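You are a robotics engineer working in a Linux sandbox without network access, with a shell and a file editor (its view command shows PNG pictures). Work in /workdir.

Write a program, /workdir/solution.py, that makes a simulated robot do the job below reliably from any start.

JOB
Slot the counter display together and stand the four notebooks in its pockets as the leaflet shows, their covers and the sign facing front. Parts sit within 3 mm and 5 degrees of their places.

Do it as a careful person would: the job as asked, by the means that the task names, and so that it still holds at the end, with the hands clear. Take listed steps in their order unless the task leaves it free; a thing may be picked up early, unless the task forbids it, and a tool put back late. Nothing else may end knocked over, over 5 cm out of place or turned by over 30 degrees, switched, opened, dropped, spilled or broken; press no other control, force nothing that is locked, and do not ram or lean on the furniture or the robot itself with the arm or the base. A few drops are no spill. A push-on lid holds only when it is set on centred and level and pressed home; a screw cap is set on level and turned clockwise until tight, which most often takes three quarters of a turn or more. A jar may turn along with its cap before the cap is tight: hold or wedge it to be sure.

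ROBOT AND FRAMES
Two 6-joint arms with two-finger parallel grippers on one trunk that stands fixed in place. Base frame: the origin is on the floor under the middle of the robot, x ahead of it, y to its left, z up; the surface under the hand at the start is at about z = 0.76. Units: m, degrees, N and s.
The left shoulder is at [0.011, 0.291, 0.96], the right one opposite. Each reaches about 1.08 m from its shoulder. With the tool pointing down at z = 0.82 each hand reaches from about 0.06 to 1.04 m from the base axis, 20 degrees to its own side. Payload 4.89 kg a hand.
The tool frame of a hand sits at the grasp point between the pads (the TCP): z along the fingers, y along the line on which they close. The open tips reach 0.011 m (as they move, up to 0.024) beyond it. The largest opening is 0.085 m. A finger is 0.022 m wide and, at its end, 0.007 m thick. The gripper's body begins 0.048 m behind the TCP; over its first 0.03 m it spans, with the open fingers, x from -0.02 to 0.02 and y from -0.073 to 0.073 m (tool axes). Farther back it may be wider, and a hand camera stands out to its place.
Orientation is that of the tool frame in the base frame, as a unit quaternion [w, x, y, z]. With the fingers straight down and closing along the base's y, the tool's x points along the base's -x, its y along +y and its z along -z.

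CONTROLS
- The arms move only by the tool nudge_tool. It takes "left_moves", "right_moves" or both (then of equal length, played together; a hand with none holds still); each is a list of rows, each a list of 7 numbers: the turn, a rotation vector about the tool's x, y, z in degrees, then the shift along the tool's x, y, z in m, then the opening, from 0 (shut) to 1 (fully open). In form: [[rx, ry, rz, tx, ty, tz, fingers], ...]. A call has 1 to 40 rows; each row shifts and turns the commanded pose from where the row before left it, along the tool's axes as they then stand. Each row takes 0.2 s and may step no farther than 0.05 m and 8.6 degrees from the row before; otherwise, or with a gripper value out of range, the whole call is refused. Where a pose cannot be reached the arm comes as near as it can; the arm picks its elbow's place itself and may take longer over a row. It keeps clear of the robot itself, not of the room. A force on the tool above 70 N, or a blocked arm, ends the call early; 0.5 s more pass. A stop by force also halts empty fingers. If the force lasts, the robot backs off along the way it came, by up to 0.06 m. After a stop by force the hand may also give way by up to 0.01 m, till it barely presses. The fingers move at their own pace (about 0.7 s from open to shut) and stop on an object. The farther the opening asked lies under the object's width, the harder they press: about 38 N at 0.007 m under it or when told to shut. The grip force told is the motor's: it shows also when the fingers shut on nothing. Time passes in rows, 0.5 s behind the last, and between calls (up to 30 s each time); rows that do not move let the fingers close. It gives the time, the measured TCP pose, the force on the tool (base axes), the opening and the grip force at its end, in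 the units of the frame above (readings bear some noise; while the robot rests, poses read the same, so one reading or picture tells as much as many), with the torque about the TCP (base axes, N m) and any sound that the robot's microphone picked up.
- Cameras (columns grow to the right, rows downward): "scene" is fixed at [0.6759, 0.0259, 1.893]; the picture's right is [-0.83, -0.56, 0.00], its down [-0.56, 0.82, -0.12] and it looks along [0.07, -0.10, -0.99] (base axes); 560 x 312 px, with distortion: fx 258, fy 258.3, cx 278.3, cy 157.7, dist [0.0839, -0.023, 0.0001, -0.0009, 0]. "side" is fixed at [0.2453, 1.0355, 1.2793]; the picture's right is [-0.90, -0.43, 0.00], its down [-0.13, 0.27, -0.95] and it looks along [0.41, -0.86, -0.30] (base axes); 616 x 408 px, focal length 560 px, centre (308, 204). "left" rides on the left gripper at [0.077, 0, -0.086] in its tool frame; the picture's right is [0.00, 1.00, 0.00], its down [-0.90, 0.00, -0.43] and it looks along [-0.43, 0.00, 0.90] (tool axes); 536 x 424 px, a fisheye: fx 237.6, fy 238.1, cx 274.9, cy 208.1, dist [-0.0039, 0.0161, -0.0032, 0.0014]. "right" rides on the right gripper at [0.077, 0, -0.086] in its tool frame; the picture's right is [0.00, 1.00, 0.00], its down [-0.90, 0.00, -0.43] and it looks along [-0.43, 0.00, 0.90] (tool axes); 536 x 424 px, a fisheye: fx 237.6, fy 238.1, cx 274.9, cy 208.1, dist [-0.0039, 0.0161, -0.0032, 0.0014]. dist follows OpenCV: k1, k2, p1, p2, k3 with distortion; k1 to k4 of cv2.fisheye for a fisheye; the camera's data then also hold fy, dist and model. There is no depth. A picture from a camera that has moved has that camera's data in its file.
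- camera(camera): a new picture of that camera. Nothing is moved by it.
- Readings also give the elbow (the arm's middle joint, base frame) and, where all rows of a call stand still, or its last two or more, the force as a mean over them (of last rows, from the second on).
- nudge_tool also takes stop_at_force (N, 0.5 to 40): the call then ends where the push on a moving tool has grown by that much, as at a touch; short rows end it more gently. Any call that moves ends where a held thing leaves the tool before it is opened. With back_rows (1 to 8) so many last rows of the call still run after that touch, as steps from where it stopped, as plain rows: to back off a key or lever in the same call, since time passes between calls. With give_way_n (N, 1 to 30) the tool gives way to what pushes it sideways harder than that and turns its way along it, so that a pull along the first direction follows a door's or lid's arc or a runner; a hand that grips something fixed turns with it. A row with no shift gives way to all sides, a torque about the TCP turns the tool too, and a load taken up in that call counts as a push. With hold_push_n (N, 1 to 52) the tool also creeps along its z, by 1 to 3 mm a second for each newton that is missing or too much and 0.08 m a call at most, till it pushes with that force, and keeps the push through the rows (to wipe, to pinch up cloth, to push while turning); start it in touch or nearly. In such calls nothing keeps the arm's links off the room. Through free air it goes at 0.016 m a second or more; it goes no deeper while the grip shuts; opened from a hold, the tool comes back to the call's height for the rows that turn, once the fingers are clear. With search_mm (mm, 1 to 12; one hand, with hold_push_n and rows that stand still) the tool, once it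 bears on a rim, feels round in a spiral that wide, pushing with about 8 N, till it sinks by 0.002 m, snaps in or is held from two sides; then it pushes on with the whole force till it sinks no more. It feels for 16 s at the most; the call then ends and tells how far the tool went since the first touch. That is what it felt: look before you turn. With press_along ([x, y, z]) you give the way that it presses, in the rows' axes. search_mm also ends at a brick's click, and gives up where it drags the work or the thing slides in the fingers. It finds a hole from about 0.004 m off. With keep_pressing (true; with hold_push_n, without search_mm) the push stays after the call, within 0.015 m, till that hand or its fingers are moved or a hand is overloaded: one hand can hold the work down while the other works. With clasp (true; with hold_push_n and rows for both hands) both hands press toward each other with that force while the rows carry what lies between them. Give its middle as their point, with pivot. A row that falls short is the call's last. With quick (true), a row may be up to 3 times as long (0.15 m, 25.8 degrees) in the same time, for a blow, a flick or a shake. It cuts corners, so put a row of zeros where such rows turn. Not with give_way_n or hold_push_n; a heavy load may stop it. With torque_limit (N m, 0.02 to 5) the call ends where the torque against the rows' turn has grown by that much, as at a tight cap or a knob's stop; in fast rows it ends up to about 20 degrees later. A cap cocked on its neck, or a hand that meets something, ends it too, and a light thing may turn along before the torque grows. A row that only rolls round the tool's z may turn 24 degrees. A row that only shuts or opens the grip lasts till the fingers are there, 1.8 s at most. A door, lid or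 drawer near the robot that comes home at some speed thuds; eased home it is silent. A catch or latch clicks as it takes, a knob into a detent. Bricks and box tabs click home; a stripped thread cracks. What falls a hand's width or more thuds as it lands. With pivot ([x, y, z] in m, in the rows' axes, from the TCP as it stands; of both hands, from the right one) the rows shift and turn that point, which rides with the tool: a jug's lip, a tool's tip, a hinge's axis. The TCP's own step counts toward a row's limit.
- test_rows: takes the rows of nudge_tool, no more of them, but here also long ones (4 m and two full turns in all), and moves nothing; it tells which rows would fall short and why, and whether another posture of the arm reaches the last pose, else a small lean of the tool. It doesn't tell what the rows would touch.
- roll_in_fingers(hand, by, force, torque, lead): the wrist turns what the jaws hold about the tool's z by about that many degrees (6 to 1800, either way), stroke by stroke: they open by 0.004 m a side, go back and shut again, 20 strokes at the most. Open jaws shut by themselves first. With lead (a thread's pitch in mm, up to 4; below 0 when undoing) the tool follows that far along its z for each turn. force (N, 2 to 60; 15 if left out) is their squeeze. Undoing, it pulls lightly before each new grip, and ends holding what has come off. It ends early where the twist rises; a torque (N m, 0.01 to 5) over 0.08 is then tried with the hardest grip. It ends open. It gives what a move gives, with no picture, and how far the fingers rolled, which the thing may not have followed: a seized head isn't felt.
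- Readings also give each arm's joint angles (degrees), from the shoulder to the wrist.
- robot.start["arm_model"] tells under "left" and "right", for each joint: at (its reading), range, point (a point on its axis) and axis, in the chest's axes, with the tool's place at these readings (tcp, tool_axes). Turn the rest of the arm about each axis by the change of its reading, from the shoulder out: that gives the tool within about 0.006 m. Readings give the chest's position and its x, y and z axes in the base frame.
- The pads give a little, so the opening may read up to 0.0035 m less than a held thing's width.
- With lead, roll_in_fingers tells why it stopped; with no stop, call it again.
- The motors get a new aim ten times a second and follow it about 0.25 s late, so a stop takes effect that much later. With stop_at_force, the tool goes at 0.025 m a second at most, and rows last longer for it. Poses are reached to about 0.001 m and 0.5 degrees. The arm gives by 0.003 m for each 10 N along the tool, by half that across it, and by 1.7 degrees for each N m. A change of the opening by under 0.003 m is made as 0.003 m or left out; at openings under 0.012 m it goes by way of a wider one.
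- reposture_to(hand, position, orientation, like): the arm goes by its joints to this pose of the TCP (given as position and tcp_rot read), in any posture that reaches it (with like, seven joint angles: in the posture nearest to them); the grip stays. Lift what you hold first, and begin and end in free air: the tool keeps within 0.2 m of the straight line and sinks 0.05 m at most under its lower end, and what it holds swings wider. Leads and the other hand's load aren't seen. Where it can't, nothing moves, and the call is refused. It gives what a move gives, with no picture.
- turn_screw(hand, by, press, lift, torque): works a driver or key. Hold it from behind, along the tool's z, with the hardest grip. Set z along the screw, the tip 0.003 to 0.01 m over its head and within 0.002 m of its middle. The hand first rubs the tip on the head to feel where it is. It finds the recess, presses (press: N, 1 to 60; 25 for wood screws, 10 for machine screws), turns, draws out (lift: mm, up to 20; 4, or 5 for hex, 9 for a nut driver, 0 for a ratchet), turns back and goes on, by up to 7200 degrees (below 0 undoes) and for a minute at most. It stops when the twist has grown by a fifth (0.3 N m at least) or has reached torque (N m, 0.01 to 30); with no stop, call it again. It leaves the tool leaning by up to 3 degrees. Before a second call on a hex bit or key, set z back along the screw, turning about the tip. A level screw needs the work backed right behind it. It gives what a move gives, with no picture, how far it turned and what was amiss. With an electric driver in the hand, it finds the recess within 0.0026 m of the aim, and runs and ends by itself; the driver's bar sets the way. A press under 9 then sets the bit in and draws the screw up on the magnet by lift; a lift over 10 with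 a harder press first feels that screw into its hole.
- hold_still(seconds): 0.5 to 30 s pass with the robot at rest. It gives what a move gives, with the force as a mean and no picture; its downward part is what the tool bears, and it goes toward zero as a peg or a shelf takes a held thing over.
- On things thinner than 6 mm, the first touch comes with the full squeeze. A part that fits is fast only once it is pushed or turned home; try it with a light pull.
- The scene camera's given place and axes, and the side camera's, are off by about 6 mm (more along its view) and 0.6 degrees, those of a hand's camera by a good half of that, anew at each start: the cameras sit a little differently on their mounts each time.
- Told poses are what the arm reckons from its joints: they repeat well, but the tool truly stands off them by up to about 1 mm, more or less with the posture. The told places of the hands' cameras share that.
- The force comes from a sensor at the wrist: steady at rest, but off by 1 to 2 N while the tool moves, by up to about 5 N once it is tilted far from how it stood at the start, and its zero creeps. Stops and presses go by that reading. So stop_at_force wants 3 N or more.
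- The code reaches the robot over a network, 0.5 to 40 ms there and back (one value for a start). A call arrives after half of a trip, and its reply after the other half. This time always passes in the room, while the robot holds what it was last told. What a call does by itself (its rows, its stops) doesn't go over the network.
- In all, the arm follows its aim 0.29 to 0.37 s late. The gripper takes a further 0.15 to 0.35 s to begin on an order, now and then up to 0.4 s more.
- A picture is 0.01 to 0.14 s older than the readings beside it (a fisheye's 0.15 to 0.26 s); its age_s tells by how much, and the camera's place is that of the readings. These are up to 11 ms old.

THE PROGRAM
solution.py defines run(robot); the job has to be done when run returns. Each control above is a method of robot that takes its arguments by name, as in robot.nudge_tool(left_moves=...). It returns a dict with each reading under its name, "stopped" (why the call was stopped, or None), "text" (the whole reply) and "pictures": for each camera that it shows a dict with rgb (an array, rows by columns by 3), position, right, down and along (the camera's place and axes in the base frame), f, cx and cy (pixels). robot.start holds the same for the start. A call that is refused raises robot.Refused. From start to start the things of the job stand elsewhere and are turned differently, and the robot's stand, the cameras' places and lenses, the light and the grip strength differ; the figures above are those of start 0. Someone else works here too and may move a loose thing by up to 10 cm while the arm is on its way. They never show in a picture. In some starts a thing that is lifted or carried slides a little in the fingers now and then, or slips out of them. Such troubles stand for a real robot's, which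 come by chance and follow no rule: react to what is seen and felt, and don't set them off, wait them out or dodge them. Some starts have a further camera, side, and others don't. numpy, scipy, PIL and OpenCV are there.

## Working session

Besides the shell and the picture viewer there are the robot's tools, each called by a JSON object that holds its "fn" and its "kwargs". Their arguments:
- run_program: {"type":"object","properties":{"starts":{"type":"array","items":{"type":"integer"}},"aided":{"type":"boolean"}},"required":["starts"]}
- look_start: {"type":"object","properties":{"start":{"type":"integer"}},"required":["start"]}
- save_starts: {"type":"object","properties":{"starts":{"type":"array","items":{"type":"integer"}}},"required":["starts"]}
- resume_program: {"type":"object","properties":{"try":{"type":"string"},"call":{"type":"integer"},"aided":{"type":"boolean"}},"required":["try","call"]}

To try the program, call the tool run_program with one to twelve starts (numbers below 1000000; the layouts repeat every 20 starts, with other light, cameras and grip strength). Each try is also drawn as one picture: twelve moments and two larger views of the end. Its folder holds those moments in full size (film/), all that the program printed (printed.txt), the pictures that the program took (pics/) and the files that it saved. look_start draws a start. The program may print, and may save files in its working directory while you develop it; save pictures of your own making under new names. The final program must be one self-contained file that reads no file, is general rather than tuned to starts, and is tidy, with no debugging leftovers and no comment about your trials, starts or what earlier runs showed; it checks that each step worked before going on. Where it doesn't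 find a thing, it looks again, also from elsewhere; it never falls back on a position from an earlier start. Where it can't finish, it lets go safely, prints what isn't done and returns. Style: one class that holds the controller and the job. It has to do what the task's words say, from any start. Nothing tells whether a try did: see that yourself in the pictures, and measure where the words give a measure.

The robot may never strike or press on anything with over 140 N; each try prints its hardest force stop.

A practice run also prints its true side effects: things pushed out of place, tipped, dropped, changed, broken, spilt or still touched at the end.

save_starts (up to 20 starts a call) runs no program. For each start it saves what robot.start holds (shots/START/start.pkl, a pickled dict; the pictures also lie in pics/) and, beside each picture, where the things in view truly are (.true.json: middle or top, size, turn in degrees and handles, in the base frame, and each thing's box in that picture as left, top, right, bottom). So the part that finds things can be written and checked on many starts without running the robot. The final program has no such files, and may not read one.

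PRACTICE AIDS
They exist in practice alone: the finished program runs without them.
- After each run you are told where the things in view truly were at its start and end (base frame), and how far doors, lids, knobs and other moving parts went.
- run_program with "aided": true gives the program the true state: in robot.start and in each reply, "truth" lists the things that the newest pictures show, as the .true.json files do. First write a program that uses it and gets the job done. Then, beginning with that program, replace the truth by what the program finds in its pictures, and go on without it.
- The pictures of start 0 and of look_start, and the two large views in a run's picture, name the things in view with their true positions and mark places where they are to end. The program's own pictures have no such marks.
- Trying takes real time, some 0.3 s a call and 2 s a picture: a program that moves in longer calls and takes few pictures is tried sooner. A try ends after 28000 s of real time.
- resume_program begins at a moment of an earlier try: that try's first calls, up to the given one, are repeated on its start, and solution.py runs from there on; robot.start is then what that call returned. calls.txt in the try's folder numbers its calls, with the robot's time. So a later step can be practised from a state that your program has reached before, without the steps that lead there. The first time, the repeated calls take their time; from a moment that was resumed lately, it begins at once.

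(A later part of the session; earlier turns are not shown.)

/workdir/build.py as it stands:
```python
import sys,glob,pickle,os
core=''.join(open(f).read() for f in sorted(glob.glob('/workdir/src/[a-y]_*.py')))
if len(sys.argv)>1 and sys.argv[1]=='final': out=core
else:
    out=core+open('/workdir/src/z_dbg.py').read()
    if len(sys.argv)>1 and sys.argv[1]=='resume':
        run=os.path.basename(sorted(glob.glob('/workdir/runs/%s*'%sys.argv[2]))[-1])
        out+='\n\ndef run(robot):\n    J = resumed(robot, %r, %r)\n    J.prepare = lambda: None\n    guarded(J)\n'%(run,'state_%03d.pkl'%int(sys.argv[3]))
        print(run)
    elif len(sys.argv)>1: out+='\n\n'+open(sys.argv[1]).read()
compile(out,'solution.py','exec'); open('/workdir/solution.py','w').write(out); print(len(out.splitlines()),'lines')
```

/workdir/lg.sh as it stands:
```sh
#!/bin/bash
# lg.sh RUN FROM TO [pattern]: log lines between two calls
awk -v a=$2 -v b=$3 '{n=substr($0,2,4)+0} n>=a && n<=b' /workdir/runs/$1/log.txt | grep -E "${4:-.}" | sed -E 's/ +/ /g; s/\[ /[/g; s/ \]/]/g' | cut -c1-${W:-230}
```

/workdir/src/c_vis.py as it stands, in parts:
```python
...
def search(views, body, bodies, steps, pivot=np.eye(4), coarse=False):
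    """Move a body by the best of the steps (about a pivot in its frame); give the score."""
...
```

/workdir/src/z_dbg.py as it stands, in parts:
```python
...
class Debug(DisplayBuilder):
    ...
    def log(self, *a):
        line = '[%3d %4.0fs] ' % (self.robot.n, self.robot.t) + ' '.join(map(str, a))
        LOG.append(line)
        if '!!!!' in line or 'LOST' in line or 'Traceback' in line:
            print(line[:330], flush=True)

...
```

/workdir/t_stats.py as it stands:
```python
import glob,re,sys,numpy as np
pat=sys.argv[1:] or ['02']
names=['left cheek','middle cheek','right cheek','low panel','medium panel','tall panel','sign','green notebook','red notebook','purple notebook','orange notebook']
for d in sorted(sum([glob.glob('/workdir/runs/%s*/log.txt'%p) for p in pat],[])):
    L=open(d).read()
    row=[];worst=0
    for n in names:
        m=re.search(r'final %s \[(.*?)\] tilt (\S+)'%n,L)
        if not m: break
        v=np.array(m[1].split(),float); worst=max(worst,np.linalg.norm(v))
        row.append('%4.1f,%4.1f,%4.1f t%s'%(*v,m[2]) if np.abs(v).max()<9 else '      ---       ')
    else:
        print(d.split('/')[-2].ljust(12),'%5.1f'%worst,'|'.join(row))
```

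```bash
cd /workdir; grep -H '!!!\|###' runs/058*/log.txt | sed -E 's/ +/ /g; s/runs\/058_start//; s/\/log.txt//' | cut -c1-215; python3 t_stats.py 058
```

```text
142:[ 44 110s] !!! DROP left cheek lift 0.89 [ -17.07 -196.12 111.34]
142:[ 46 113s] !!! FAIL RuntimeError('the left cheek left the fingers')
142:[ 58 145s] !!! hunt left cheek True lead 2 at [ 781.46 -275.46 814.77] normal [0.6 0.8 0.01] up [-0.01 -0.01 1. ] sup 0.72 vs truth [ 0.46 -0.46 -1.23] yaw 0.2 tilt 0 case 17
142:[388 1023s] !!! get_past True
142:[407 1070s] !!! DROP sign carry 0.43 [-71.83 69.6 411.21]
142:[409 1073s] !!! FAIL RuntimeError('the sign left the fingers')
142:[419 1100s] !!! hunt sign True lead 140 at [598.83 -66.26 760.46] normal [0. 0. 1.] up [-0.99 -0.11 0. ] sup 0.92 vs truth [-0.17 -0.26 -1.54] yaw -0.6 tilt 90 case 74
142:[429 1147s] !!! hunt sign True lead 0 at [599.01 -66.63 760.46] normal [ 0. -0. 1.] up [-0.99 -0.11 0. ] sup 0.89 vs truth [ 0.01 -0.63 -1.54] yaw -0.7 tilt 90 case 77
142:[429 1147s] !!! tip_up left along [ 0.11 -0.99 0. ] cost 0.93 final False stop z [ 0. 0. -1.] y [0.99 0.11 0. ] push z [-0.01 0.07 -1. ] y [-0.99 -0.11 0. ]
142:[457 1268s] !!! hand_over from left
143:[280 730s] !!! DROP green notebook carry 0.77 [-70.12 -47.19 299.03]
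143:[282 734s] !!! FAIL RuntimeError('the green notebook left the fingers')
143:[291 757s] !!! hunt green notebook True lead 126 at [ 685.13 -150.11 806.32] normal [1. 0.05 0.01] up [ 0.05 -1. 0. ] sup 0.73 vs truth [-0.87 -0.11 -0.68] yaw -21.8 tilt 90 case 50
143:[301 802s] !!! hunt green notebook True lead 0 at [ 685.54 -150.16 805.87] normal [1. 0.04 0.01] up [ 0.04 -1. 0. ] sup 0.74 vs truth [-0.46 -0.16 -1.13] yaw -5.7 tilt 90 case 54
143:[335 934s] !!! DROP red notebook hover 0.94 [-24.23 52.35 221.44]
143:[336 935s] ### NUDGED green notebook [0.726, -0.031, 0.853] 0 -> [0.724, -0.037, 0.858] 7 ['right'] room 300 113
143:[337 937s] !!! FAIL RuntimeError('the red notebook left the fingers')
143:[348 966s] !!! hunt red notebook True lead 14 at [722.14 59.38 894.07] normal [1. 0. 0.06] up [-0.06 -0.23 0.97] sup 0.81 vs truth [ 0.14 -0.62 -0.93] yaw 0.0 tilt 14 case 64
143:[355 1002s] ### NUDGED green notebook [0.724, -0.037, 0.858] 7 -> [0.725, -0.035, 0.855] 3 ['left'] room 42 300
143:[356 1008s] ### NUDGED green notebook [0.725, -0.035, 0.855] 3 -> [0.725, -0.032, 0.853] 0 ['left'] room 126 300
143:[388 1083s] !!! DROP purple notebook carry 0.73 [ 13.46 -154.91 254.28]
143:[390 1086s] !!! FAIL RuntimeError('the purple notebook left the fingers')
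143:[401 1115s] !!! hunt purple notebook False lead 0 at [ 762.6 -133.5 1013.9] normal [1. 0.02 0. ] up [-0. -0. 1.] sup 0.84 vs truth [ 6.6 92.5 180.9] yaw -36.0 tilt 90 case 75
143:[416 1171s] !!! hunt purple notebook True lead 173 at [ 757.39 -227.35 830.47] normal [ 1. -0. 0.] up [-0. -1. -0.01] sup 0.76 vs truth [ 1.39 -1.35 -2.53] yaw 12.3 tilt 90 case 78
143:[427 1220s] !!! hunt purple notebook True lead 2 at [ 756.77 -225.95 831.43] normal [ 1. -0.01 0. ] up [-0.01 -1. 0. ] sup 0.65 vs truth [ 0.77 0.05 -1.57] yaw 27.6 tilt 90 case 82
143:[482 1396s] !!! get_past True
143:[501 1449s] !!! DROP sign carry 0.80 [ 45.42 131.77 284.35]
143:[502 1451s] ### NUDGED green notebook [0.725, -0.032, 0.853] 0 -> [0.724, -0.032, 0.853] 2 ['left'] room 219 300
143:[502 1451s] ### NUDGED purple notebook [0.742, -0.03, 0.883] 0 -> [0.734, -0.03, 0.883] 8 ['left'] room 191 300
143:[502 1451s] ### NUDGED red notebook [0.725, 0.074, 0.853] 0 -> [0.722, 0.073, 0.853] 6 ['left'] room 180 300
143:[502 1451s] ### NUDGED orange notebook [0.743, 0.072, 0.883] 0 -> [0.734, 0.071, 0.883] 8 ['left'] room 148 300
143:[503 1453s] !!! FAIL RuntimeError('the sign left the fingers')
143:[515 1487s] !!! hunt sign True lead 95 at [858.72 79.08 820.04] normal [0.54 0. 0.84] up [-0.84 -0. 0.54] sup 0.64 vs truth [ 0.72 -0.92 -1.96] yaw 0.2 tilt 58 case 98
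143:[554 1621s] ### NUDGED green notebook [0.724, -0.032, 0.853] 2 -> [0.726, -0.032, 0.853] 0 ['left', 'right'] room 115 8
143:[554 1621s] ### NUDGED purple notebook [0.734, -0.03, 0.883] 8 -> [0.737, -0.03, 0.883] 5 ['left', 'right'] room 113 10
143:[554 1621s] ### NUDGED orange notebook [0.734, 0.071, 0.883] 8 -> [0.738, 0.072, 0.883] 5 ['left', 'right'] room 11 112
143:[569 1658s] !!! drag right [730.64 -31.74 978.53] [ 0. 0. -1.] [0. 1. 0.] [10.15 -0.02 0. ] 0.002
143:[577 1684s] ### NUDGED purple notebook [0.737, -0.03, 0.883] 5 -> [0.742, -0.03, 0.883] 1 ['right'] room 300 1
143:[578 1688s] ### NUDGED purple notebook [0.742, -0.03, 0.883] 1 -> [0.745, -0.03, 0.883] 1 ['right'] room 300 3
143:[579 1691s] !!! straightened purple notebook [ 0.5 -0.44 -0.01] [4.07 0.01 0.12] vs truth [-1.26 -1.67 -1.51] yaw -0.1 tilt 5
143:[579 1691s] !!! drag left [728.83 71.04 978.48] [ 0. 0. -1.] [0. 1. 0.] [13.22 0.07 0. ] 0.002
143:[588 1734s] ### NUDGED orange notebook [0.738, 0.072, 0.883] 5 -> [0.744, 0.072, 0.883] 1 ['left'] room 1 300
143:[590 1741s] !!! straightened orange notebook [0.41 0.49 0.08] [5.3 0.11 0.54] vs truth [-1.51 -0.73 -1.43] yaw 0.3 tilt 6
143:[598 1764s] !!! drag left [714.78 71.88 948.8 ] [ 0. 0. -1.] [0. 1. 0.] [11.31 0.03 0. ] 0.002
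143:[604 1803s] ### NUDGED red notebook [0.722, 0.073, 0.853] 6 -> [0.728, 0.073, 0.853] 1 ['left'] room 0 300
143:[606 1810s] !!! straightened red notebook [-0.2 2.3 0.12] [ 4.58 -0. 0.43] vs truth [-0.54 -1.12 -1.2 ] yaw 0.1 tilt 5
143:[606 1810s] !!! drag right [740.38 -29.32 981.03] [ 0.26 0. -0.97] [0. 1. 0.] [-5.01 0.07 0. ] 0.002
143:[615 1855s] ### NUDGED purple notebook [0.745, -0.03, 0.883] 1 -> [0.741, -0.03, 0.883] 2 ['right'] room 300 3
143:[616 1859s] ### NUDGED purple notebook [0.741, -0.03, 0.883] 2 -> [0.745, -0.03, 0.883] 1 ['right'] room 300 4
143:[617 1862s] !!! straightened purple notebook [-1.59 0.24 0.02] [-1.86 -0.21 -0.51] vs truth [ 1.14 0.44 -1.16] yaw -0.8 tilt 0
144:[ 82 212s] !!! DROP middle cheek carry 0.69 [-13.74 0.44 208.92]
144:[ 84 215s] !!! FAIL RuntimeError('the middle cheek left the fingers')
144:[ 96 246s] !!! hunt middle cheek True lead 46 at [816.2 35.24 800.65] normal [ 0.43 -0.01 0.9 ] up [-0.03 -1. 0.01] sup 0.76 vs truth [ 0.2 -0.76 -1.35] yaw -1.7 tilt 89 case 20
144:[108 319s] !!! hand_over from right
144:[157 444s] !!! DROP right cheek lift 0.95 [-121.93 -252.1 115.81]
144:[159 448s] !!! FAIL RuntimeError('the right cheek left the fingers')
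144:[174 485s] !!! hunt right cheek True lead 0 at [ 679.16 -181.41 814. ] normal [ 0.19 0.98 -0. ] up [ 0. -0. 1.] sup 0.65 vs truth [ 1.16 -0.41 -2. ] yaw -0.1 tilt 0 case 31
144:[259 728s] !!! DROP medium panel lift 0.88 [-129.33 316.01 102.68]
144:[261 731s] !!! FAIL RuntimeError('the medium panel left the fingers')
144:[275 774s] !!! hunt medium panel True lead 2 at [672.42 385.57 806.83] normal [ 0.95 -0.3 -0. ] up [0. 0. 1.] sup 0.85 vs truth [ 0.42 0.57 -1.17] yaw 0.5 tilt 0 case 45
144:[429 1184s] !!! DROP red notebook lift 0.93 [ 106.61 -406.85 154.52]
144:[431 1187s] !!! FAIL RuntimeError('the red notebook left the fingers')
144:[442 1218s] !!! hunt red notebook True lead 3 at [ 908.22 -336.13 840.1 ] normal [ 0.91 -0.41 0. ] up [-0. 0. 1.] sup 0.77 vs truth [ 1.22 -0.13 -0.9 ] yaw -0.5 tilt 0 case 72
144:[497 1390s] ### NUDGED purple notebook [0.795, 0.018, 0.883] 2 -> [0.793, 0.018, 0.883] 0 ['right'] room 60 20
144:[521 1452s] !!! get_past True
145:[141 355s] !!! DROP low panel carry 0.26 [-68.66 280.6 162.2 ]
145:[143 359s] !!! FAIL RuntimeError('the low panel left the fingers')
145:[158 402s] !!! hunt low panel True lead 0 at [731.77 250.06 795.74] normal [0.82 0.57 0.01] up [-0.01 -0. 1. ] sup 0.63 vs truth [ 0.77 -0.94 0.74] yaw -0.3 tilt 0 case 28
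145:[427 1162s] !!! get_past True
146:[137 344s] !!! DROP low panel lift 0.92 [-85.38 302.33 92.84]
146:[139 348s] !!! FAIL RuntimeError('the low panel left the fingers')
146:[153 390s] !!! hunt low panel True lead 3 at [664.84 324.89 797.17] normal [0.99 0.08 0.08] up [-0.08 0. 1. ] sup 0.65 vs truth [0.84 0.89 2.17] yaw -0.2 tilt 0 case 27
146:[175 462s] !!! FAIL RuntimeError('the low panel does not sit right')
146:[189 501s] !!! hunt low panel False lead 213 at [717.27 19.79 807.66] normal [ 1. -0. -0.] up [ 0. -0. 1.] sup 0.29 vs truth [ 51.27 -304.21 12.66] yaw -5.2 tilt 0 case 31
146:[201 552s] !!! hunt low panel True lead 101 at [665.62 327.88 799.49] normal [0.99 0.06 0.1 ] up [-0.1 0.09 0.99] sup 0.54 vs truth [-0.38 3.88 4.49] yaw -2.0 tilt 0 case 34
146:[209 589s] !!! FAIL RuntimeError('the low panel left the fingers')
146:[222 630s] !!! hunt low panel True lead 15 at [669.37 323.56 796.91] normal [0.99 0.09 0.06] up [-0.06 0. 1. ] sup 0.68 vs truth [ 0.37 -0.44 1.91] yaw -0.0 tilt 0 case 37
146:[268 786s] !!! DROP medium panel lift 0.88 [-29.86 304.84 103.19]
146:[270 790s] !!! FAIL RuntimeError('the medium panel left the fingers')
146:[282 829s] !!! hunt medium panel True lead 5 at [722.38 319.47 807.87] normal [1. 0.1 0. ] up [-0. -0. 1.] sup 0.66 vs truth [-0.62 -0.53 -0.13] yaw -0.4 tilt 0 case 44
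146:[401 1158s] !!! DROP green notebook lift 0.92 [ -32. -408.08 154.92]
146:[403 1162s] !!! FAIL RuntimeError('the green notebook left the fingers')
146:[413 1192s] !!! hunt green notebook True lead 1 at [ 717.48 -390.44 842.7 ] normal [1. 0.04 0.01] up [-0. -0. 1.] sup 0.66 vs truth [-1.52 1.56 1.7 ] yaw 0.5 tilt 0 case 63
146:[434 1268s] !!! get_past True
146:[510 1455s] !!! DROP orange notebook carry 0.16 [ 130.25 -305.77 175.64]
146:[512 1459s] !!! FAIL RuntimeError('the orange notebook left the fingers')
146:[525 1495s] !!! hunt orange notebook True lead 118 at [ 881.74 -171.87 798.13] normal [ 0.75 -0.09 -0.66] up [ 0.11 0.99 -0. ] sup 0.77 vs truth [0.74 0.13 0.13] yaw -0.3 tilt 90 case 85
146:[537 1548s] !!! hunt orange notebook True lead 3 at [ 884.14 -172.89 802.76] normal [-0.76 0.09 0.64] up [ 0.12 0.99 -0. ] sup 0.80 vs truth [ 3.14 -0.89 4.76] yaw -0.4 tilt 90 case 89
146:[544 1605s] !!! FAIL RuntimeError('the fingers missed the orange notebook')
146:[559 1646s] !!! hunt orange notebook True lead 5 at [ 881.52 -172.45 797.94] normal [ 0.78 -0.08 -0.62] up [0.11 0.99 0. ] sup 0.80 vs truth [ 0.52 -0.45 -0.06] yaw -0.6 tilt 90 case 94
146:[569 1714s] !!! hand_over from right
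146:[605 1806s] !!! get_past False
146:[615 1824s] !!! get_past True
147:[ 76 193s] !!! DROP middle cheek carry 0.29 [ 38.36 -115.02 159.1 ]
147:[ 78 197s] !!! FAIL RuntimeError('the middle cheek left the fingers')
147:[ 88 222s] !!! hunt middle cheek True lead 87 at [824.38 22.07 811.57] normal [-0.19 0.98 0. ] up [0.92 0.18 0.35] sup 0.70 vs truth [ 1.38 0.07 -2.43] yaw 0.5 tilt 70 case 21
147:[ 97 289s] !!! hand_over from right
147:[147 413s] !!! DROP right cheek carry 0.72 [ 1.65 -150.92 134.12]
147:[149 417s] !!! FAIL RuntimeError('the right cheek left the fingers')
147:[160 444s] !!! hunt right cheek True lead 121 at [581.32 -29.69 788.34] normal [-0.01 1. 0. ] up [-0.61 -0.01 -0.79] sup 0.79 vs truth [ 0.32 0.31 -2.66] yaw -0.3 tilt 143 case 32
147:[174 497s] !!! hunt right cheek True lead 0 at [581.36 -30.1 788.21] normal [-0.01 1. -0. ] up [-0.61 -0.01 -0.79] sup 0.81 vs truth [ 0.36 -0.1 -2.79] yaw -0.6 tilt 143 case 36
147:[186 563s] !!! hand_over from right
147:[235 705s] !!! DROP low panel carry 0.83 [-38.54 65.38 169.47]
147:[237 709s] !!! FAIL RuntimeError('the low panel left the fingers')
147:[252 752s] !!! hunt low panel True lead 59 at [603.51 172.37 760.6 ] normal [-0. -0. -1.] up [ 1. -0.02 -0. ] sup 0.91 vs truth [ 0.51 0.37 -1.4 ] yaw -0.2 tilt 90 case 47
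147:[252 752s] !!! drag left [603.51 172.37 786.82] [ 0. 0. -1.] [0. 1. 0.] [-99. -70. 0.] 0.004
147:[276 850s] !!! hunt low panel True lead 2 at [505.84 103.78 760.59] normal [-0. 0. -1.] up [ 1. -0.02 -0. ] sup 0.91 vs truth [ 0.84 -0.22 -1.41] yaw 0.6 tilt 90 case 49
147:[288 922s] !!! hand_over from right
147:[343 1081s] !!! FAIL RuntimeError('the medium panel left the fingers')
147:[357 1126s] !!! hunt medium panel True lead 1 at [581.19 428.62 806.63] normal [ 1. 0.05 -0. ] up [0. 0. 1.] sup 0.80 vs truth [ 0.19 0.62 -1.37] yaw 0.6 tilt 0 case 58
147:[367 1170s] !!! DROP medium panel carry 0.71 [-56.81 85.13 200.05]
147:[369 1174s] !!! FAIL RuntimeError('the medium panel left the fingers')
147:[381 1211s] !!! hunt medium panel True lead 58 at [642.44 147.82 818.98] normal [ 1. 0.04 -0. ] up [0. 0. 1.] sup 0.92 vs truth [ 0.44 0.82 -1.02] yaw 0.4 tilt 0 case 63
147:[510 1590s] !!! DROP red notebook hover 0.90 [-54.45 55.18 233.94]
147:[512 1594s] !!! FAIL RuntimeError('the red notebook left the fingers')
147:[524 1624s] !!! hunt red notebook True lead 1 at [646.4 172.6 852.49] normal [1. 0.01 0. ] up [-0. -0. 1.] sup 0.84 vs truth [ 0.4 -0.4 -0.51] yaw 0.6 tilt 0 case 86
147:[569 1759s] !!! get_past True
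147:[587 1803s] !!! DROP orange notebook carry 0.18 [ 59.9 -294.58 199.24]
147:[589 1806s] !!! FAIL RuntimeError('the orange notebook left the fingers')
147:[600 1836s] !!! hunt orange notebook True lead 117 at [ 666.13 -110.91 777.53] normal [-0.31 -0.09 0.95] up [-0.27 0.96 0. ] sup 0.92 vs truth [ 0.13 1.09 -0.47] yaw 0.5 tilt 90 case 100
147:[611 1885s] !!! hunt orange notebook True lead 1 at [ 666.36 -111.5 776.9 ] normal [-0.31 -0.08 0.95] up [-0.26 0.96 -0. ] sup 0.93 vs truth [ 0.36 0.5 -1.1 ] yaw 0.4 tilt 90 case 104
147:[611 1885s] !!! tip_up right along [0.96 0.27 0. ] cost 3.38 final False stop z [ 0. 0. -1.] y [-0.27 0.96 0. ] push z [ 0.03 -0.35 -0.94] y [ 0.27 -0.9 0.34]
147:[638 2029s] !!! FAIL RuntimeError('the fingers missed the orange notebook')
147:[654 2079s] !!! hunt orange notebook True lead 37 at [ 668.69 -111.87 777.66] normal [-0.3 -0.08 0.95] up [-0.29 0.96 -0.01] sup 0.93 vs truth [ 0.69 0.13 -1.34] yaw -0.1 tilt 90 case 109
147:[654 2079s] !!! tip_up right along [0.96 0.29 0. ] cost 3.39 final False stop z [ 0. 0. -1.] y [-0.29 0.96 0. ] push z [ 0.04 -0.35 -0.94] y [ 0.3 -0.89 0.34]
147:[683 2230s] !!! FAIL RuntimeError('the fingers missed the orange notebook')
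147:[695 2271s] !!! hunt orange notebook True lead 3 at [ 630.41 -122.45 814.05] normal [-0.96 -0.27 0.05] up [-0.27 0.96 0.01] sup 0.58 vs truth [-37.59 -10.45 35.05] yaw -14.0 tilt 90 case 114
147:[704 2315s] !!! FAIL RuntimeError('the fingers missed the orange notebook')
147:[720 2359s] !!! hunt orange notebook False lead 2 at [ 630.41 -122.45 814.05] normal [-0.96 -0.27 0.05] up [-0.27 0.96 0.01] sup 0.55 vs truth [-37.59 -10.45 35.05] yaw -14.0 tilt 90 case 119
147:[733 2411s] !!! hunt orange notebook True lead 190 at [ 669.91 -112.08 776.65] normal [-0.31 -0.08 0.95] up [-0.26 0.97 -0.01] sup 0.91 vs truth [ 1.91 -0.08 -2.35] yaw 0.3 tilt 90 case 123
147:[748 2470s] !!! hunt orange notebook True lead 1 at [ 669.07 -112.05 777.41] normal [-0.31 -0.08 0.95] up [-0.27 0.96 -0. ] sup 0.93 vs truth [ 1.07 -0.05 -1.59] yaw 0.5 tilt 90 case 128
147:[748 2470s] !!! tip_up right along [0.96 0.27 0. ] cost 3.34 final False stop z [ 0. 0. -1.] y [-0.27 0.96 0. ] push z [ 0.03 -0.35 -0.94] y [ 0.27 -0.9 0.34]
147:[778 2620s] !!! FAIL RuntimeError('the fingers missed the orange notebook')
147:[794 2670s] !!! hunt orange notebook True lead 5 at [ 629.79 -121.41 814.46] normal [-0.96 -0.26 0.04] up [-0.26 0.96 0.01] sup 0.58 vs truth [-38.21 -10.41 35.46] yaw -15.4 tilt 90 case 133
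147:[802 2711s] !!! FAIL RuntimeError('the fingers missed the orange notebook')
147:[802 2711s] !!! LOST orange notebook RuntimeError('the fingers missed the orange notebook')
147:[815 2752s] !!! DROP sign hover 0.89 [ 27.16 44.87 297.2 ]
147:[817 2755s] !!! FAIL RuntimeError('the sign left the fingers')
147:[823 2775s] ### NUDGED green notebook [0.676, 0.066, 0.853] 0 -> [0.686, 0.066, 0.855] 7 ['right'] room 300 89
147:[823 2775s] ### NUDGED purple notebook [0.692, 0.067, 0.883] 0 -> [0.704, 0.066, 0.884] 8 ['right'] room 300 66
147:[823 2775s] ### NUDGED red notebook [0.675, 0.168, 0.853] 0 -> [0.685, 0.168, 0.855] 7 ['right'] room 300 102
147:[826 2782s] ### NUDGED green notebook [0.686, 0.066, 0.855] 7 -> [0.678, 0.066, 0.853] 2 ['right'] room 300 300
147:[826 2782s] ### NUDGED purple notebook [0.704, 0.066, 0.884] 8 -> [0.701, 0.066, 0.883] 7 ['right'] room 300 300
147:[826 2782s] ### NUDGED red notebook [0.685, 0.168, 0.855] 7 -> [0.678, 0.168, 0.853] 2 ['right'] room 300 300
147:[829 2791s] ### NUDGED red notebook [0.678, 0.168, 0.853] 2 -> [0.684, 0.168, 0.854] 7 ['left'] room 95 300
147:[832 2798s] ### NUDGED green notebook [0.678, 0.066, 0.853] 2 -> [0.684, 0.065, 0.853] 6 ['left'] room 102 300
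147:[833 2798s] !!! hunt sign False lead 40 at [ 728.24 162.6 1055.9 ] normal [ 1. 0.01 -0.01] up [0.01 0. 1. ] sup 0.15 vs truth [-13.76 6.6 122.9 ] yaw 0.6 tilt 5 case 140
147:[845 2851s] !!! hunt sign True lead 171 at [748.71 154.51 896.31] normal [-1. -0.01 -0.06] up [-0.06 0.03 1. ] sup 0.48 vs truth [ 6.71 -1.49 -36.69] yaw 0.4 tilt 5 case 143
147:[851 2889s] ### MOVED display base [0.7, 0.118, 0.785] -90.0 -> [0.703, 0.118, 0.791] -90.0
147:[851 2889s] ### NUDGED green notebook [0.684, 0.065, 0.853] 6 -> [0.695, 0.065, 0.86] 12 ['right'] room 300 100
147:[851 2889s] ### NUDGED purple notebook [0.701, 0.066, 0.883] 7 -> [0.716, 0.065, 0.887] 14 ['right'] room 300 73
147:[851 2889s] ### NUDGED red notebook [0.684, 0.168, 0.854] 7 -> [0.694, 0.168, 0.86] 13 ['right'] room 300 103
147:[853 2894s] ### NUDGED green notebook [0.695, 0.065, 0.86] 12 -> [0.672, 0.065, 0.853] 4 ['right'] room 300 300
147:[853 2894s] ### NUDGED purple notebook [0.716, 0.065, 0.887] 14 -> [0.687, 0.065, 0.883] 5 ['right'] room 300 300
147:[853 2894s] ### NUDGED red notebook [0.694, 0.168, 0.86] 13 -> [0.671, 0.168, 0.853] 3 ['right'] room 300 300
147:[855 2901s] ### MOVED display base [0.703, 0.118, 0.791] -90.0 -> [0.7, 0.118, 0.785] -90.0
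147:[857 2907s] ### MOVED display base [0.7, 0.118, 0.785] -90.0 -> [0.674, 0.139, 0.799] -65.0
147:[857 2907s] ### NUDGED green notebook [0.672, 0.065, 0.853] 4 -> [0.649, 0.071, 0.854] 26 ['left'] room 107 300
147:[857 2907s] ### NUDGED purple notebook [0.687, 0.065, 0.883] 5 -> [0.655, 0.07, 0.887] 26 ['left'] room 101 300
147:[857 2907s] ### NUDGED red notebook [0.671, 0.168, 0.853] 3 -> [0.606, 0.164, 0.854] 26 ['left'] room 109 300
147:[859 2912s] ### NUDGED green notebook [0.649, 0.071, 0.854] 26 -> [0.653, 0.073, 0.853] 25 ['left'] room 104 300
147:[859 2912s] ### NUDGED purple notebook [0.655, 0.07, 0.887] 26 -> [0.658, 0.072, 0.885] 26 ['left'] room 95 300
147:[859 2912s] ### NUDGED red notebook [0.606, 0.164, 0.854] 26 -> [0.609, 0.165, 0.853] 25 ['left'] room 105 300
147:[859 2912s] !!! FAIL RuntimeError('the left hand was stopped on its way: stopped in row 7 (left hand): the arm was blocked; the commanded pose is now the measured one')
147:[860 2913s] !!! FAIL RuntimeError('the left hand was stopped on its way: stopped in row 1 (left hand): the held thing left the tool; the commanded pose is now the measured one')
147:[861 2917s] ### NUDGED green notebook [0.653, 0.073, 0.853] 25 -> [0.692, 0.091, 0.853] 6 ['left'] room 300 300
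147:[861 2917s] ### NUDGED purple notebook [0.658, 0.072, 0.885] 26 -> [0.708, 0.096, 0.883] 8 ['left'] room 300 300
147:[861 2917s] ### NUDGED red notebook [0.609, 0.165, 0.853] 25 -> [0.648, 0.184, 0.853] 6 ['left'] room 300 300
147:[863 2925s] ### MOVED display base [0.677, 0.141, 0.796] -65.0 -> [0.684, 0.144, 0.785] -64.0
147:[873 2951s] ### MOVED display base [0.684, 0.144, 0.785] -64.0 -> [0.675, 0.14, 0.799] -64.0
147:[873 2951s] ### NUDGED green notebook [0.692, 0.091, 0.853] 6 -> [0.651, 0.072, 0.855] 25 ['left'] room 107 300
147:[873 2951s] ### NUDGED purple notebook [0.708, 0.096, 0.883] 8 -> [0.657, 0.072, 0.887] 25 ['left'] room 101 300
147:[873 2951s] ### NUDGED red notebook [0.648, 0.184, 0.853] 6 -> [0.607, 0.164, 0.854] 25 ['left'] room 108 300
147:[875 2955s] ### NUDGED purple notebook [0.657, 0.072, 0.887] 25 -> [0.66, 0.073, 0.886] 25 ['left'] room 96 300
147:[875 2955s] !!! FAIL RuntimeError('the left hand was stopped on its way: stopped in row 7 (left hand): the force on the tool passed its limit at 74 N (the readings are from after the stop); the commanded pose is
147:[876 2956s] ### MOVED display base [0.677, 0.141, 0.797] -64.0 -> [0.68, 0.142, 0.793] -64.0
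147:[876 2956s] ### NUDGED green notebook [0.651, 0.072, 0.855] 25 -> [0.661, 0.076, 0.854] 19 ['left'] room 133 300
147:[876 2956s] ### NUDGED purple notebook [0.66, 0.073, 0.886] 25 -> [0.67, 0.078, 0.885] 20 ['left'] room 124 300
147:[876 2956s] ### NUDGED red notebook [0.607, 0.164, 0.854] 25 -> [0.617, 0.169, 0.854] 19 ['left'] room 124 300
147:[876 2956s] !!! FAIL RuntimeError('the left hand was stopped on its way: stopped in row 4 (left hand): the held thing left the tool; the commanded pose is now the measured one')
147:[877 2960s] ### NUDGED green notebook [0.661, 0.076, 0.854] 19 -> [0.691, 0.09, 0.853] 4 ['left'] room 300 300
147:[877 2960s] ### NUDGED purple notebook [0.67, 0.078, 0.885] 20 -> [0.707, 0.095, 0.883] 5 ['left'] room 300 300
147:[877 2960s] ### NUDGED red notebook [0.617, 0.169, 0.854] 19 -> [0.646, 0.183, 0.853] 4 ['left'] room 300 300
147:[878 2966s] ### MOVED display base [0.68, 0.142, 0.793] -64.0 -> [0.684, 0.145, 0.785] -64.0
147:[885 2985s] ### MOVED display base [0.684, 0.145, 0.785] -64.0 -> [0.675, 0.14, 0.799] -64.0
147:[885 2985s] ### NUDGED green notebook [0.691, 0.09, 0.853] 4 -> [0.652, 0.071, 0.855] 26 ['left'] room 107 300
147:[885 2985s] ### NUDGED purple notebook [0.707, 0.095, 0.883] 5 -> [0.658, 0.072, 0.888] 25 ['left'] room 101 300
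147:[885 2985s] ### NUDGED red notebook [0.646, 0.183, 0.853] 4 -> [0.607, 0.164, 0.854] 26 ['left'] room 109 300
147:[887 2990s] ### NUDGED green notebook [0.652, 0.071, 0.855] 26 -> [0.655, 0.072, 0.854] 25 ['left'] room 106 300
147:[887 2990s] ### NUDGED purple notebook [0.658, 0.072, 0.888] 25 -> [0.661, 0.073, 0.886] 25 ['left'] room 97 300
147:[887 2990s] ### NUDGED red notebook [0.607, 0.164, 0.854] 26 -> [0.61, 0.165, 0.853] 24 ['left'] room 105 300
147:[888 2991s] !!! FAIL RuntimeError('the left hand was stopped on its way: stopped in row 3 (left hand): the force on the tool passed its limit at 76 N (the readings are from after the stop); the commanded pose is
147:[888 2991s] !!! LOST sign RuntimeError('the left hand was stopped on its way: stopped in row 3 (left hand): the force on the tool passed its limit at 76 N (the readings are from after the stop); the commanded po
147:[889 2994s] ### NUDGED green notebook [0.655, 0.072, 0.854] 25 -> [0.692, 0.09, 0.853] 4 ['left'] room 300 300
147:[889 2994s] ### NUDGED purple notebook [0.661, 0.073, 0.886] 25 -> [0.708, 0.096, 0.883] 6 ['left'] room 300 300
147:[889 2994s] ### NUDGED red notebook [0.61, 0.165, 0.853] 24 -> [0.647, 0.183, 0.853] 4 ['left'] room 300 300
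058_start142   1.8 -1.0,-1.0, 0.0 t1| 0.0,-1.0, 0.0 t0| 0.0,-1.0, 0.0 t0| 0.0, 0.0, 0.5 t2| 0.0,-1.0,-0.0 t0| 0.0,-1.0, 0.5 t1|-0.0,-1.0, 0.5 t0| 0.2,-1.5, 0.0 t0| 0.2,-1.5, 0.0 t0| 0.2,-0.5, 0.0 t0|-1.8,-0.5, 0.0 t0
058_start143   3.6  0.0,-1.0, 0.0 t1| 0.0,-1.0, 0.0 t1|-1.0,-1.0, 0.0 t1| 0.0, 0.0, 0.5 t1| 0.0,-1.0,-0.0 t1| 0.0,-1.0, 0.5 t0| 0.0,-1.0, 0.5 t0| 0.2,-2.5, 0.0 t0| 2.2,-0.5, 0.0 t0| 3.2,-0.5, 0.0 t1| 3.2,-1.5, 0.0 t0
058_start144   1.3  0.0,-1.0, 0.0 t2| 0.0,-1.0, 0.0 t1| 0.0,-1.0, 0.0 t1| 0.0, 0.0, 0.5 t1| 0.0,-1.0,-0.0 t1| 0.0,-1.0, 0.5 t1|-0.0,-1.0, 0.5 t0| 0.2,-0.5, 0.0 t0| 0.2,-0.5, 0.0 t0| 1.2,-0.5, 0.0 t0|-0.8,-0.5, 0.0 t0
058_start145   1.1  0.0,-1.0, 0.0 t1| 1.0, 0.0, 0.0 t1| 1.0, 0.0, 0.0 t1| 1.0, 0.0, 0.5 t1| 1.0, 0.0,-0.0 t1| 1.0, 0.0, 0.5 t1| 1.0, 0.0, 0.5 t0| 0.2,-0.5, 0.0 t0| 0.2, 0.5, 0.0 t0| 0.2, 0.5, 0.0 t0| 0.2,-0.5, 0.0 t0
058_start146   2.3  0.0,-1.0, 0.0 t1| 0.0,-1.0, 0.0 t1|-1.0,-1.0, 0.0 t1| 0.0, 0.0, 0.5 t2| 0.0, 0.0,-0.0 t0| 0.0, 0.0, 0.5 t1| 0.0,-1.0, 0.5 t0|-1.8, 1.5, 0.0 t0|-0.8,-0.5, 0.0 t0|-1.8, 0.5, 0.0 t0| 0.2,-0.5, 0.0 t0
058_start147  59.7       ---       |      ---       |      ---       |      ---       |-4.6,-3.0,-7.0 t3|-4.0,-3.0,-6.5 t4|      ---       |      ---       |      ---       |      ---       |      ---       
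```

View /workdir/runs/058_start147/film.png

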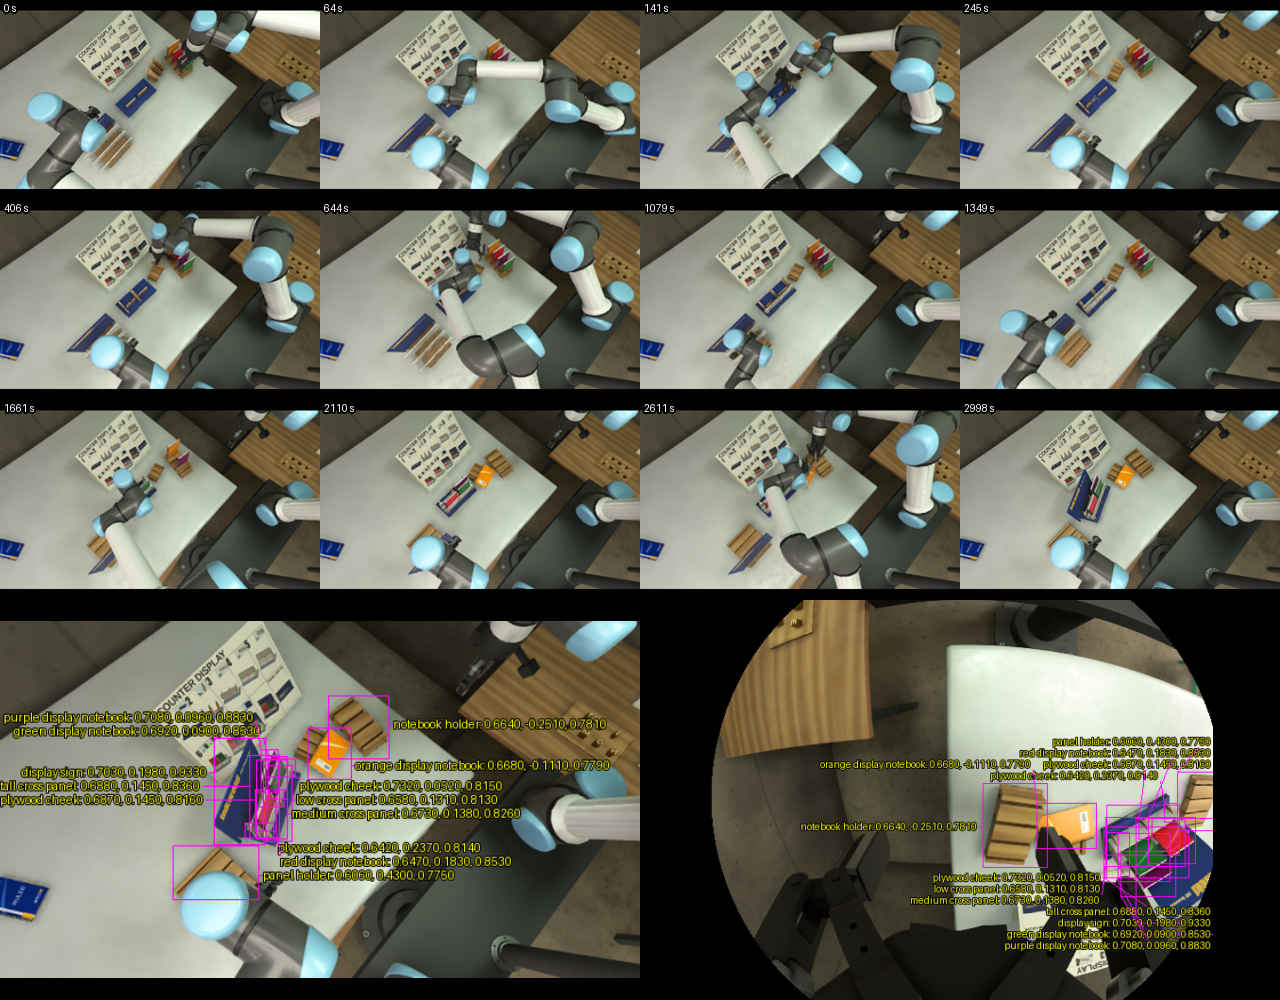

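```bash
cd /workdir && python3 build.py final && grep -c "pickle\|open(\|DEBUG" solution.py; cp -r src src_059
```

```text
2394 lines
0
```

{"fn": "run_program", "kwargs": {"starts": [200]}}

```text
start 200: the program ran to its end; ended at 1069 s after 399 calls; force stops 0; side effects: none; picture: runs/059_start200/film.png
truly, at the start (base frame, m): plywood cheek middle [0.843, -0.259, 0.816], turned -106.0 degrees; plywood cheek middle [0.832, -0.298, 0.816], turned -106.0 degrees; plywood cheek middle [0.82, -0.336, 0.816], turned -106.0 degrees; low cross panel middle [0.751, 0.201, 0.795], turned -62.0 degrees; medium cross panel middle [0.795, 0.224, 0.808], turned -62.0 degrees; tall cross panel middle [0.839, 0.247, 0.82], turned -62.0 degrees; display sign middle [0.881, 0.269, 0.881], turned -62.0 degrees; green display notebook middle [0.722, -0.474, 0.841], turned -103.0 degrees; purple display notebook middle [0.77, -0.485, 0.841], turned -103.0 degrees; red display notebook middle [0.819, -0.496, 0.841], turned -103.0 degrees; orange display notebook middle [0.868, -0.507, 0.841], turned -103.0 degrees; notebook holder middle [0.795, -0.49, 0.781], turned -103.0 degrees; cheek holder middle [0.832, -0.298, 0.773], turned -106.0 degrees; panel holder middle [0.817, 0.235, 0.775], turned -62.0 degrees
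truly, at the end (base frame, m): plywood cheek middle [0.85, 0.022, 0.812], turned -90.0 degrees; plywood cheek middle [0.85, -0.081, 0.812], turned -90.0 degrees; plywood cheek middle [0.85, -0.184, 0.812], turned -90.0 degrees; low cross panel middle [0.818, -0.08, 0.808], turned -90.0 degrees; medium cross panel middle [0.834, -0.08, 0.82], turned -90.0 degrees; tall cross panel middle [0.85, -0.081, 0.833], turned -90.0 degrees; display sign middle [0.88, -0.081, 0.893], turned -90.0 degrees; green display notebook middle [0.827, -0.131, 0.853], turned -90.0 degrees; purple display notebook middle [0.842, -0.131, 0.883], turned -90.0 degrees; red display notebook middle [0.825, -0.028, 0.853], turned -90.0 degrees; orange display notebook middle [0.841, -0.028, 0.883], turned -90.0 degrees
The display is complete.
```

```bash
cd /workdir && python3 - <<'EOF'
import glob,re
n=0;tot=0
for f in sorted(glob.glob('runs/*/log.txt')):
    L=open(f).read().split('\n'); run=f.split('/')[1]
    if len(L)<100: continue
    tot+=1
    for i,l in enumerate(L):
        if 'left the fingers' in l and 'FAIL' in l and not any('DROP' in x for x in L[max(0,i-6):i]):
            grip=[x for x in L[:i] if re.search(r'\] grip ',x)][-1:]
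            send=[x for x in L[max(0,i-3):i] if 'send' in x][-1:]
            hunt=[x for x in L[i:i+40] if 'hunt' in x and 'True' in x][:1]
            c=lambda x:int(x[1:x.index(' ',2)].strip() or 0) if x[1]!=' ' else int(x[1:4])
            print(run,l[l.index('the '):-20].ljust(20),'calls after grip',(c(l)-c(grip[0])) if grip else '?',re.sub(r'.*(send \w+ \d+).*(row \d+).*',r'\1 \2',send[0])[:40] if send else '',re.sub(r' +',' ',hunt[0][hunt[0].index(' at '):])[:95] if hunt else ''); n+=1
print(n,tot)
EOF
```

```text
015_start3 the orange noteboo   calls after grip 2 send right 33 row 20 
024_start11 the right chee       calls after grip 14 [115  292s]   send right 7 {} err [-1.53 
024_start13 the red noteboo      calls after grip 2 send right 45 row 34  at [568.15 66.56 808.19] normal [1. 0.01 0.01] up [ 0.01 -1. 0.01] sup 0.79 vs truth [-1.85 0.
024_start13 the red noteboo      calls after grip 2 send left 29 row 17  at [559.59 94.27 761.72] normal [ 0. 0. -1.] up [ 0.34 -0.94 -0. ] sup 0.60 vs truth [-1.41 -2
024_start19 the middle chee      calls after grip 2 send right 28 row 20  at [893.47 0.45 774.64] normal [-0.25 -0.01 -0.97] up [ 0.95 0.19 -0.25] sup 0.66 vs truth [0.
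024_start3 the medium pane      calls after grip 2 send left 33 row 29  at [692.89 34.89 794.42] normal [ 0.86 -0. -0.51] up [0.51 0. 0.86] sup 0.73 vs truth [-0.11 -
030_start42 the middle chee      calls after grip 4 send left 33 row 9  at [ 581.37 -233.42 760.85] normal [-0. -0. -1.] up [ 0.45 -0.89 -0. ] sup 0.76 vs truth [ 0.3
046_start117 the low pane         calls after grip 2 send left 40 row 33  at [575.36 115.45 760.95] normal [ 0. 0. -1.] up [ 1. -0. 0.] sup 0.89 vs truth [ 0.36 -0.55 -
046_start117 the low pane         calls after grip 2 send right 25 row 6  at [575.57 117.67 760.94] normal [ 0. -0. -1.] up [1. 0.01 0. ] sup 0.87 vs truth [ 0.57 0.67 
046_start117 the purple noteboo   calls after grip 2 send right 25 row 12  at [ 804.32 -154.9 762.45] normal [ 0. 0. -1.] up [ 0.91 -0.41 0. ] sup 0.85 vs truth [ 0.32 0
046_start118 the medium pane      calls after grip 1 send left 19 row 12  at [665.19 331.88 806.89] normal [0.98 0.2 0. ] up [-0. -0. 1.] sup 0.87 vs truth [-0.81 -0.12
057_start140 the right chee       calls after grip 1 send right 18 row 12  at [ 706.26 -303.13 789.93] normal [ 0.27 0.96 -0. ] up [-0.58 0.16 -0.8 ] sup 0.79 vs truth [
057_start141 the sig              calls after grip 1 send left 19 row 18  at [629.67 291.8 880.47] normal [ 1. -0.02 0. ] up [-0. 0. 1.] sup 0.78 vs truth [-0.33 -0.2 0
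058_start146 the low pane         calls after grip 2 send left 25 row 8  at [669.37 323.56 796.91] normal [0.99 0.09 0.06] up [-0.06 0. 1. ] sup 0.68 vs truth [ 0.37 -
058_start147 the medium pane      calls after grip 1 send left 19 row 8  at [581.19 428.62 806.63] normal [ 1. 0.05 -0. ] up [0. 0. 1.] sup 0.80 vs truth [ 0.19 0.62 -
15 69
```

```bash
cd /workdir && W=250 ./lg.sh 058_start147 611 640; echo; W=250 ./lg.sh 058_start147 655 705 'sight|hunt|missed|take|send'; echo;  W=250 ./lg.sh 058_start147 810 860 'hunt|send|DROP|locate'
```

```text
[611 1885s] locate base True agree [0.85 0.69] sup [0.71 0.7 0.73 0.82 0.56 0.59 0.71 0.74 0.52 0.78] moved [-0.08 1. 0.1] [0.19 0.09 0.11] vs truth [1.58 -0.23 -1.24] yaw 0.4 tilt 0 case 101
[611 1885s] locate notebook rack True agree [0.92 0.7] sup [0.74] moved [0.05 -0.16 0.18] [0.07 0.07 0.2] vs truth [0.76 0.38 -1.12] yaw 0.6 tilt 0 case 102
[611 1885s] locate cheek rack True agree [0.92 0.7] sup [0.78] moved [-0.18 -0.79 -0.15] [-0.01 -0.01 -0.32] vs truth [3.6 0.39 -2.63] yaw 0.2 tilt 0 case 103
[611 1885s] !!! hunt orange notebook True lead 1 at [666.36 -111.5 776.9] normal [-0.31 -0.08 0.95] up [-0.26 0.96 -0.] sup 0.93 vs truth [0.36 0.5 -1.1] yaw 0.4 tilt 90 case 104
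[611 1885s] !!! tip_up right along [0.96 0.27 0.] cost 3.38 final False stop z [0. 0. -1.] y [-0.27 0.96 0.] push z [0.03 -0.35 -0.94] y [0.27 -0.9 0.34]
[617 1943s] touch_down right [0.04 0.04 0.85] [0.2 -0.6 -0.7]
[625 1992s] touch_down left [-0.38 0.03 0.06] [-0.8 -0.5 0.3]
[627 1996s] arc left [8.4 3.3 1.7] [715.3 -88.7 814.1] ([0.662, -0.112, 0.778], 90, -165.0, [0.76, 0.796])
[627 1996s] arc right [-5.7 -1.8 -0.3] [608. -127.6 786.6] ([0.662, -0.112, 0.778], 90, -165.0, [0.76, 0.796])
[628 1998s] arc left [6.8 3.2 3.9] [701.8 -92.1 843.9] ([0.654, -0.114, 0.793], 90, -165.0, [0.76, 0.825])
[628 1998s] arc right [-6.5 -2.7 -0.2] [606.1 -127.7 784.7] ([0.654, -0.114, 0.793], 90, -165.0, [0.76, 0.825])
[629 2000s] arc left [6.1 1.7 9.1] [682.6 -98. 862.1] ([0.644, -0.117, 0.802], 90, -165.0, [0.76, 0.844])
[629 2000s] arc right [-6.9 -2.9 0.6] [605.3 -128. 784.6] ([0.644, -0.117, 0.802], 90, -165.0, [0.76, 0.844])
[630 2002s] arc left [2. 3.8 11.1] [658.3 -104.7 871.6] ([0.632, -0.12, 0.806], 90, -165.0, [0.76, 0.853])
[630 2002s] arc right [-4.6 -1.2 -0.2] [603.9 -128.7 785.6] ([0.632, -0.12, 0.806], 90, -165.0, [0.76, 0.853])
[632 2006s] take right faces F [1.7 3.9 11.] [0.7 -0.1 -1.4]
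[635 2020s] sight True orange notebook [0.21 0.8 0.62] [-0.01 0.03 1.36] match 0.72 sup 0.70 vs truth [0.06 1.11 -0.75] yaw 0.5 tilt 90 case 105
[637 2026s] send right 20 {'stop_at_force': 6} err [-0.36 0.39 -4.58] [-0.03 -0.06 0.14] F [0.5 -1.6 1.5] gap 19.9 stopped in row 19 (right hand): the force on the tool changed by as much as was asked; the commanded pose now []
[638 2029s] missed gap 19.9
[638 2029s] !!! FAIL RuntimeError('the fingers missed the orange notebook')
[638 2029s] === MOVE orange notebook to base left x 0 z -19 lean 75 flip 1 cost 5.71
[639 2034s] send left 12 {'stop_at_force': 8} err [-0.57 1.95 -4.62] [-0.2 0.23 -0.22] F [0.5 -1. -1.1] gap 0.0 []

[675 2197s] send right 3 {} err [2.32 0.44 -1.09] [-0.06 0.62 -0.08] F [0.8 -1.5 1.1] gap 19.9 []
[676 2198s] take right faces F [2.8 3.2 12.9] [0.2 -1.1 -1.3]
[680 2221s] sight True orange notebook [-0.04 2.1 0.21] [0.5 0. 1.27] match 0.66 sup 0.65 vs truth [0.63 0.7 -0.23] yaw 0.9 tilt 90 case 110
[682 2227s] send right 20 {'stop_at_force': 6} err [-0.16 0.31 -4.12] [-0.19 -0.01 -0.06] F [0.6 -1.6 1.5] gap 19.9 stopped in row 20 (right hand): the force on the tool changed by as much as was asked; the commanded pose now []
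[683 2230s] missed gap 19.9
[683 2230s] !!! FAIL RuntimeError('the fingers missed the orange notebook')
[684 2235s] send left 12 {'stop_at_force': 8} err [-0.37 2.13 -5.94] [-0.13 0.23 0.09] F [0.6 -1.1 -0.1] gap 0.0 []
[695 2271s] !!! hunt orange notebook True lead 3 at [630.41 -122.45 814.05] normal [-0.96 -0.27 0.05] up [-0.27 0.96 0.01] sup 0.58 vs truth [-37.59 -10.45 35.05] yaw -14.0 tilt 90 case 114
[695 2271s] take left faces F [-1.7 0.1 -2.2] [0.9 -0.4 -1.1]
[699 2304s] sight False orange notebook [0. -0. -0.] [0. 0. -0.] match 0.19 sup 0.00 vs truth [-37.59 -10.45 35.05] yaw -14.0 tilt 90 case 115
[704 2315s] missed gap 19.9
[704 2315s] !!! FAIL RuntimeError('the fingers missed the orange notebook')

[810 2732s] locate panel rack True agree [0.92 0.82] sup [0.82 0.92] moved [0.37 -0.68 0.53] [0.02 -0.04 -0.01] vs truth [-0.96 -0.55 -0.58] yaw 0.3 tilt 0 case 136
[815 2752s] !!! DROP sign hover 0.89 [27.16 44.87 297.2]
[833 2798s] locate base True agree [0.66 0.46] sup [0.51 0.28 0.51 0.49 0.31 0.3 0.41 0.54 0.39 0.59] moved [0.05 -0.43 0.88] [-0.13 -0.03 0.05] vs truth [0.74 -0.15 -0.37] yaw 0.4 tilt 0 case 137
[833 2798s] locate panel rack True agree [0.94 0.69] sup [0.76] moved [-2.16 0.89 -1.84] [0.06 0.07 -0.22] vs truth [-0.17 1.62 -2.42] yaw 0.1 tilt 0 case 138
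[833 2798s] locate cheek rack True agree [0.69 0.46] sup [0.6] moved [2.55 -0.05 1.21] [-0.03 -0.03 0.44] vs truth [6.89 2.01 -1.78] yaw 0.3 tilt 0 case 139
[833 2798s] !!! hunt sign False lead 40 at [728.24 162.6 1055.9] normal [1. 0.01 -0.01] up [0.01 0. 1.] sup 0.15 vs truth [-13.76 6.6 122.9] yaw 0.6 tilt 5 case 140
[845 2851s] locate base True agree [0.89 0.6] sup [0.23 0.6 0.68 0.75 0.43 0.55 0.49 0.57 0.48 0.81] moved [2.49 -1.27 1.36] [0.14 0.25 -0.19] vs truth [3.36 -1.46 0.98] yaw 0.3 tilt 0 case 141
[845 2851s] locate panel rack True agree [0.95 0.72] sup [0.76] moved [1.02 0.32 0.44] [0.01 -0.04 0.04] vs truth [0.18 0.62 -1.98] yaw 0.1 tilt 0 case 142
[845 2851s] !!! hunt sign True lead 171 at [748.71 154.51 896.31] normal [-1. -0.01 -0.06] up [-0.06 0.03 1.] sup 0.48 vs truth [6.71 -1.49 -36.69] yaw 0.4 tilt 5 case 143
[857 2907s] send left 27 {} err [-7.01 -1.61 -14.85] [-1.85 0.79 1.09] F [-2. -5. 32.] gap 85.3 []
[858 2909s] send left 7 {} err [-9.26 -1.81 -13.55] [-1.07 0.57 0.88] F [-2.8 -4.7 54.5] gap 85.3 []
[859 2912s] send left 7 {} err [-16.37 -2.71 -11.87] [-1.55 0.45 2.19] F [-1.6 -0.8 3.9] gap 85.3 stopped in row 7 (left hand): the arm was blocked; the commanded pose is now the measured one []
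[860 2913s] send left 15 {} err [-166.6 -205.9 97.4] [-0.93 -30.02 1.39] F [-0.5 0.1 -0.9] gap 85.2 stopped in row 1 (left hand): the held thing left the tool; the commanded pose is now the measured one []
```

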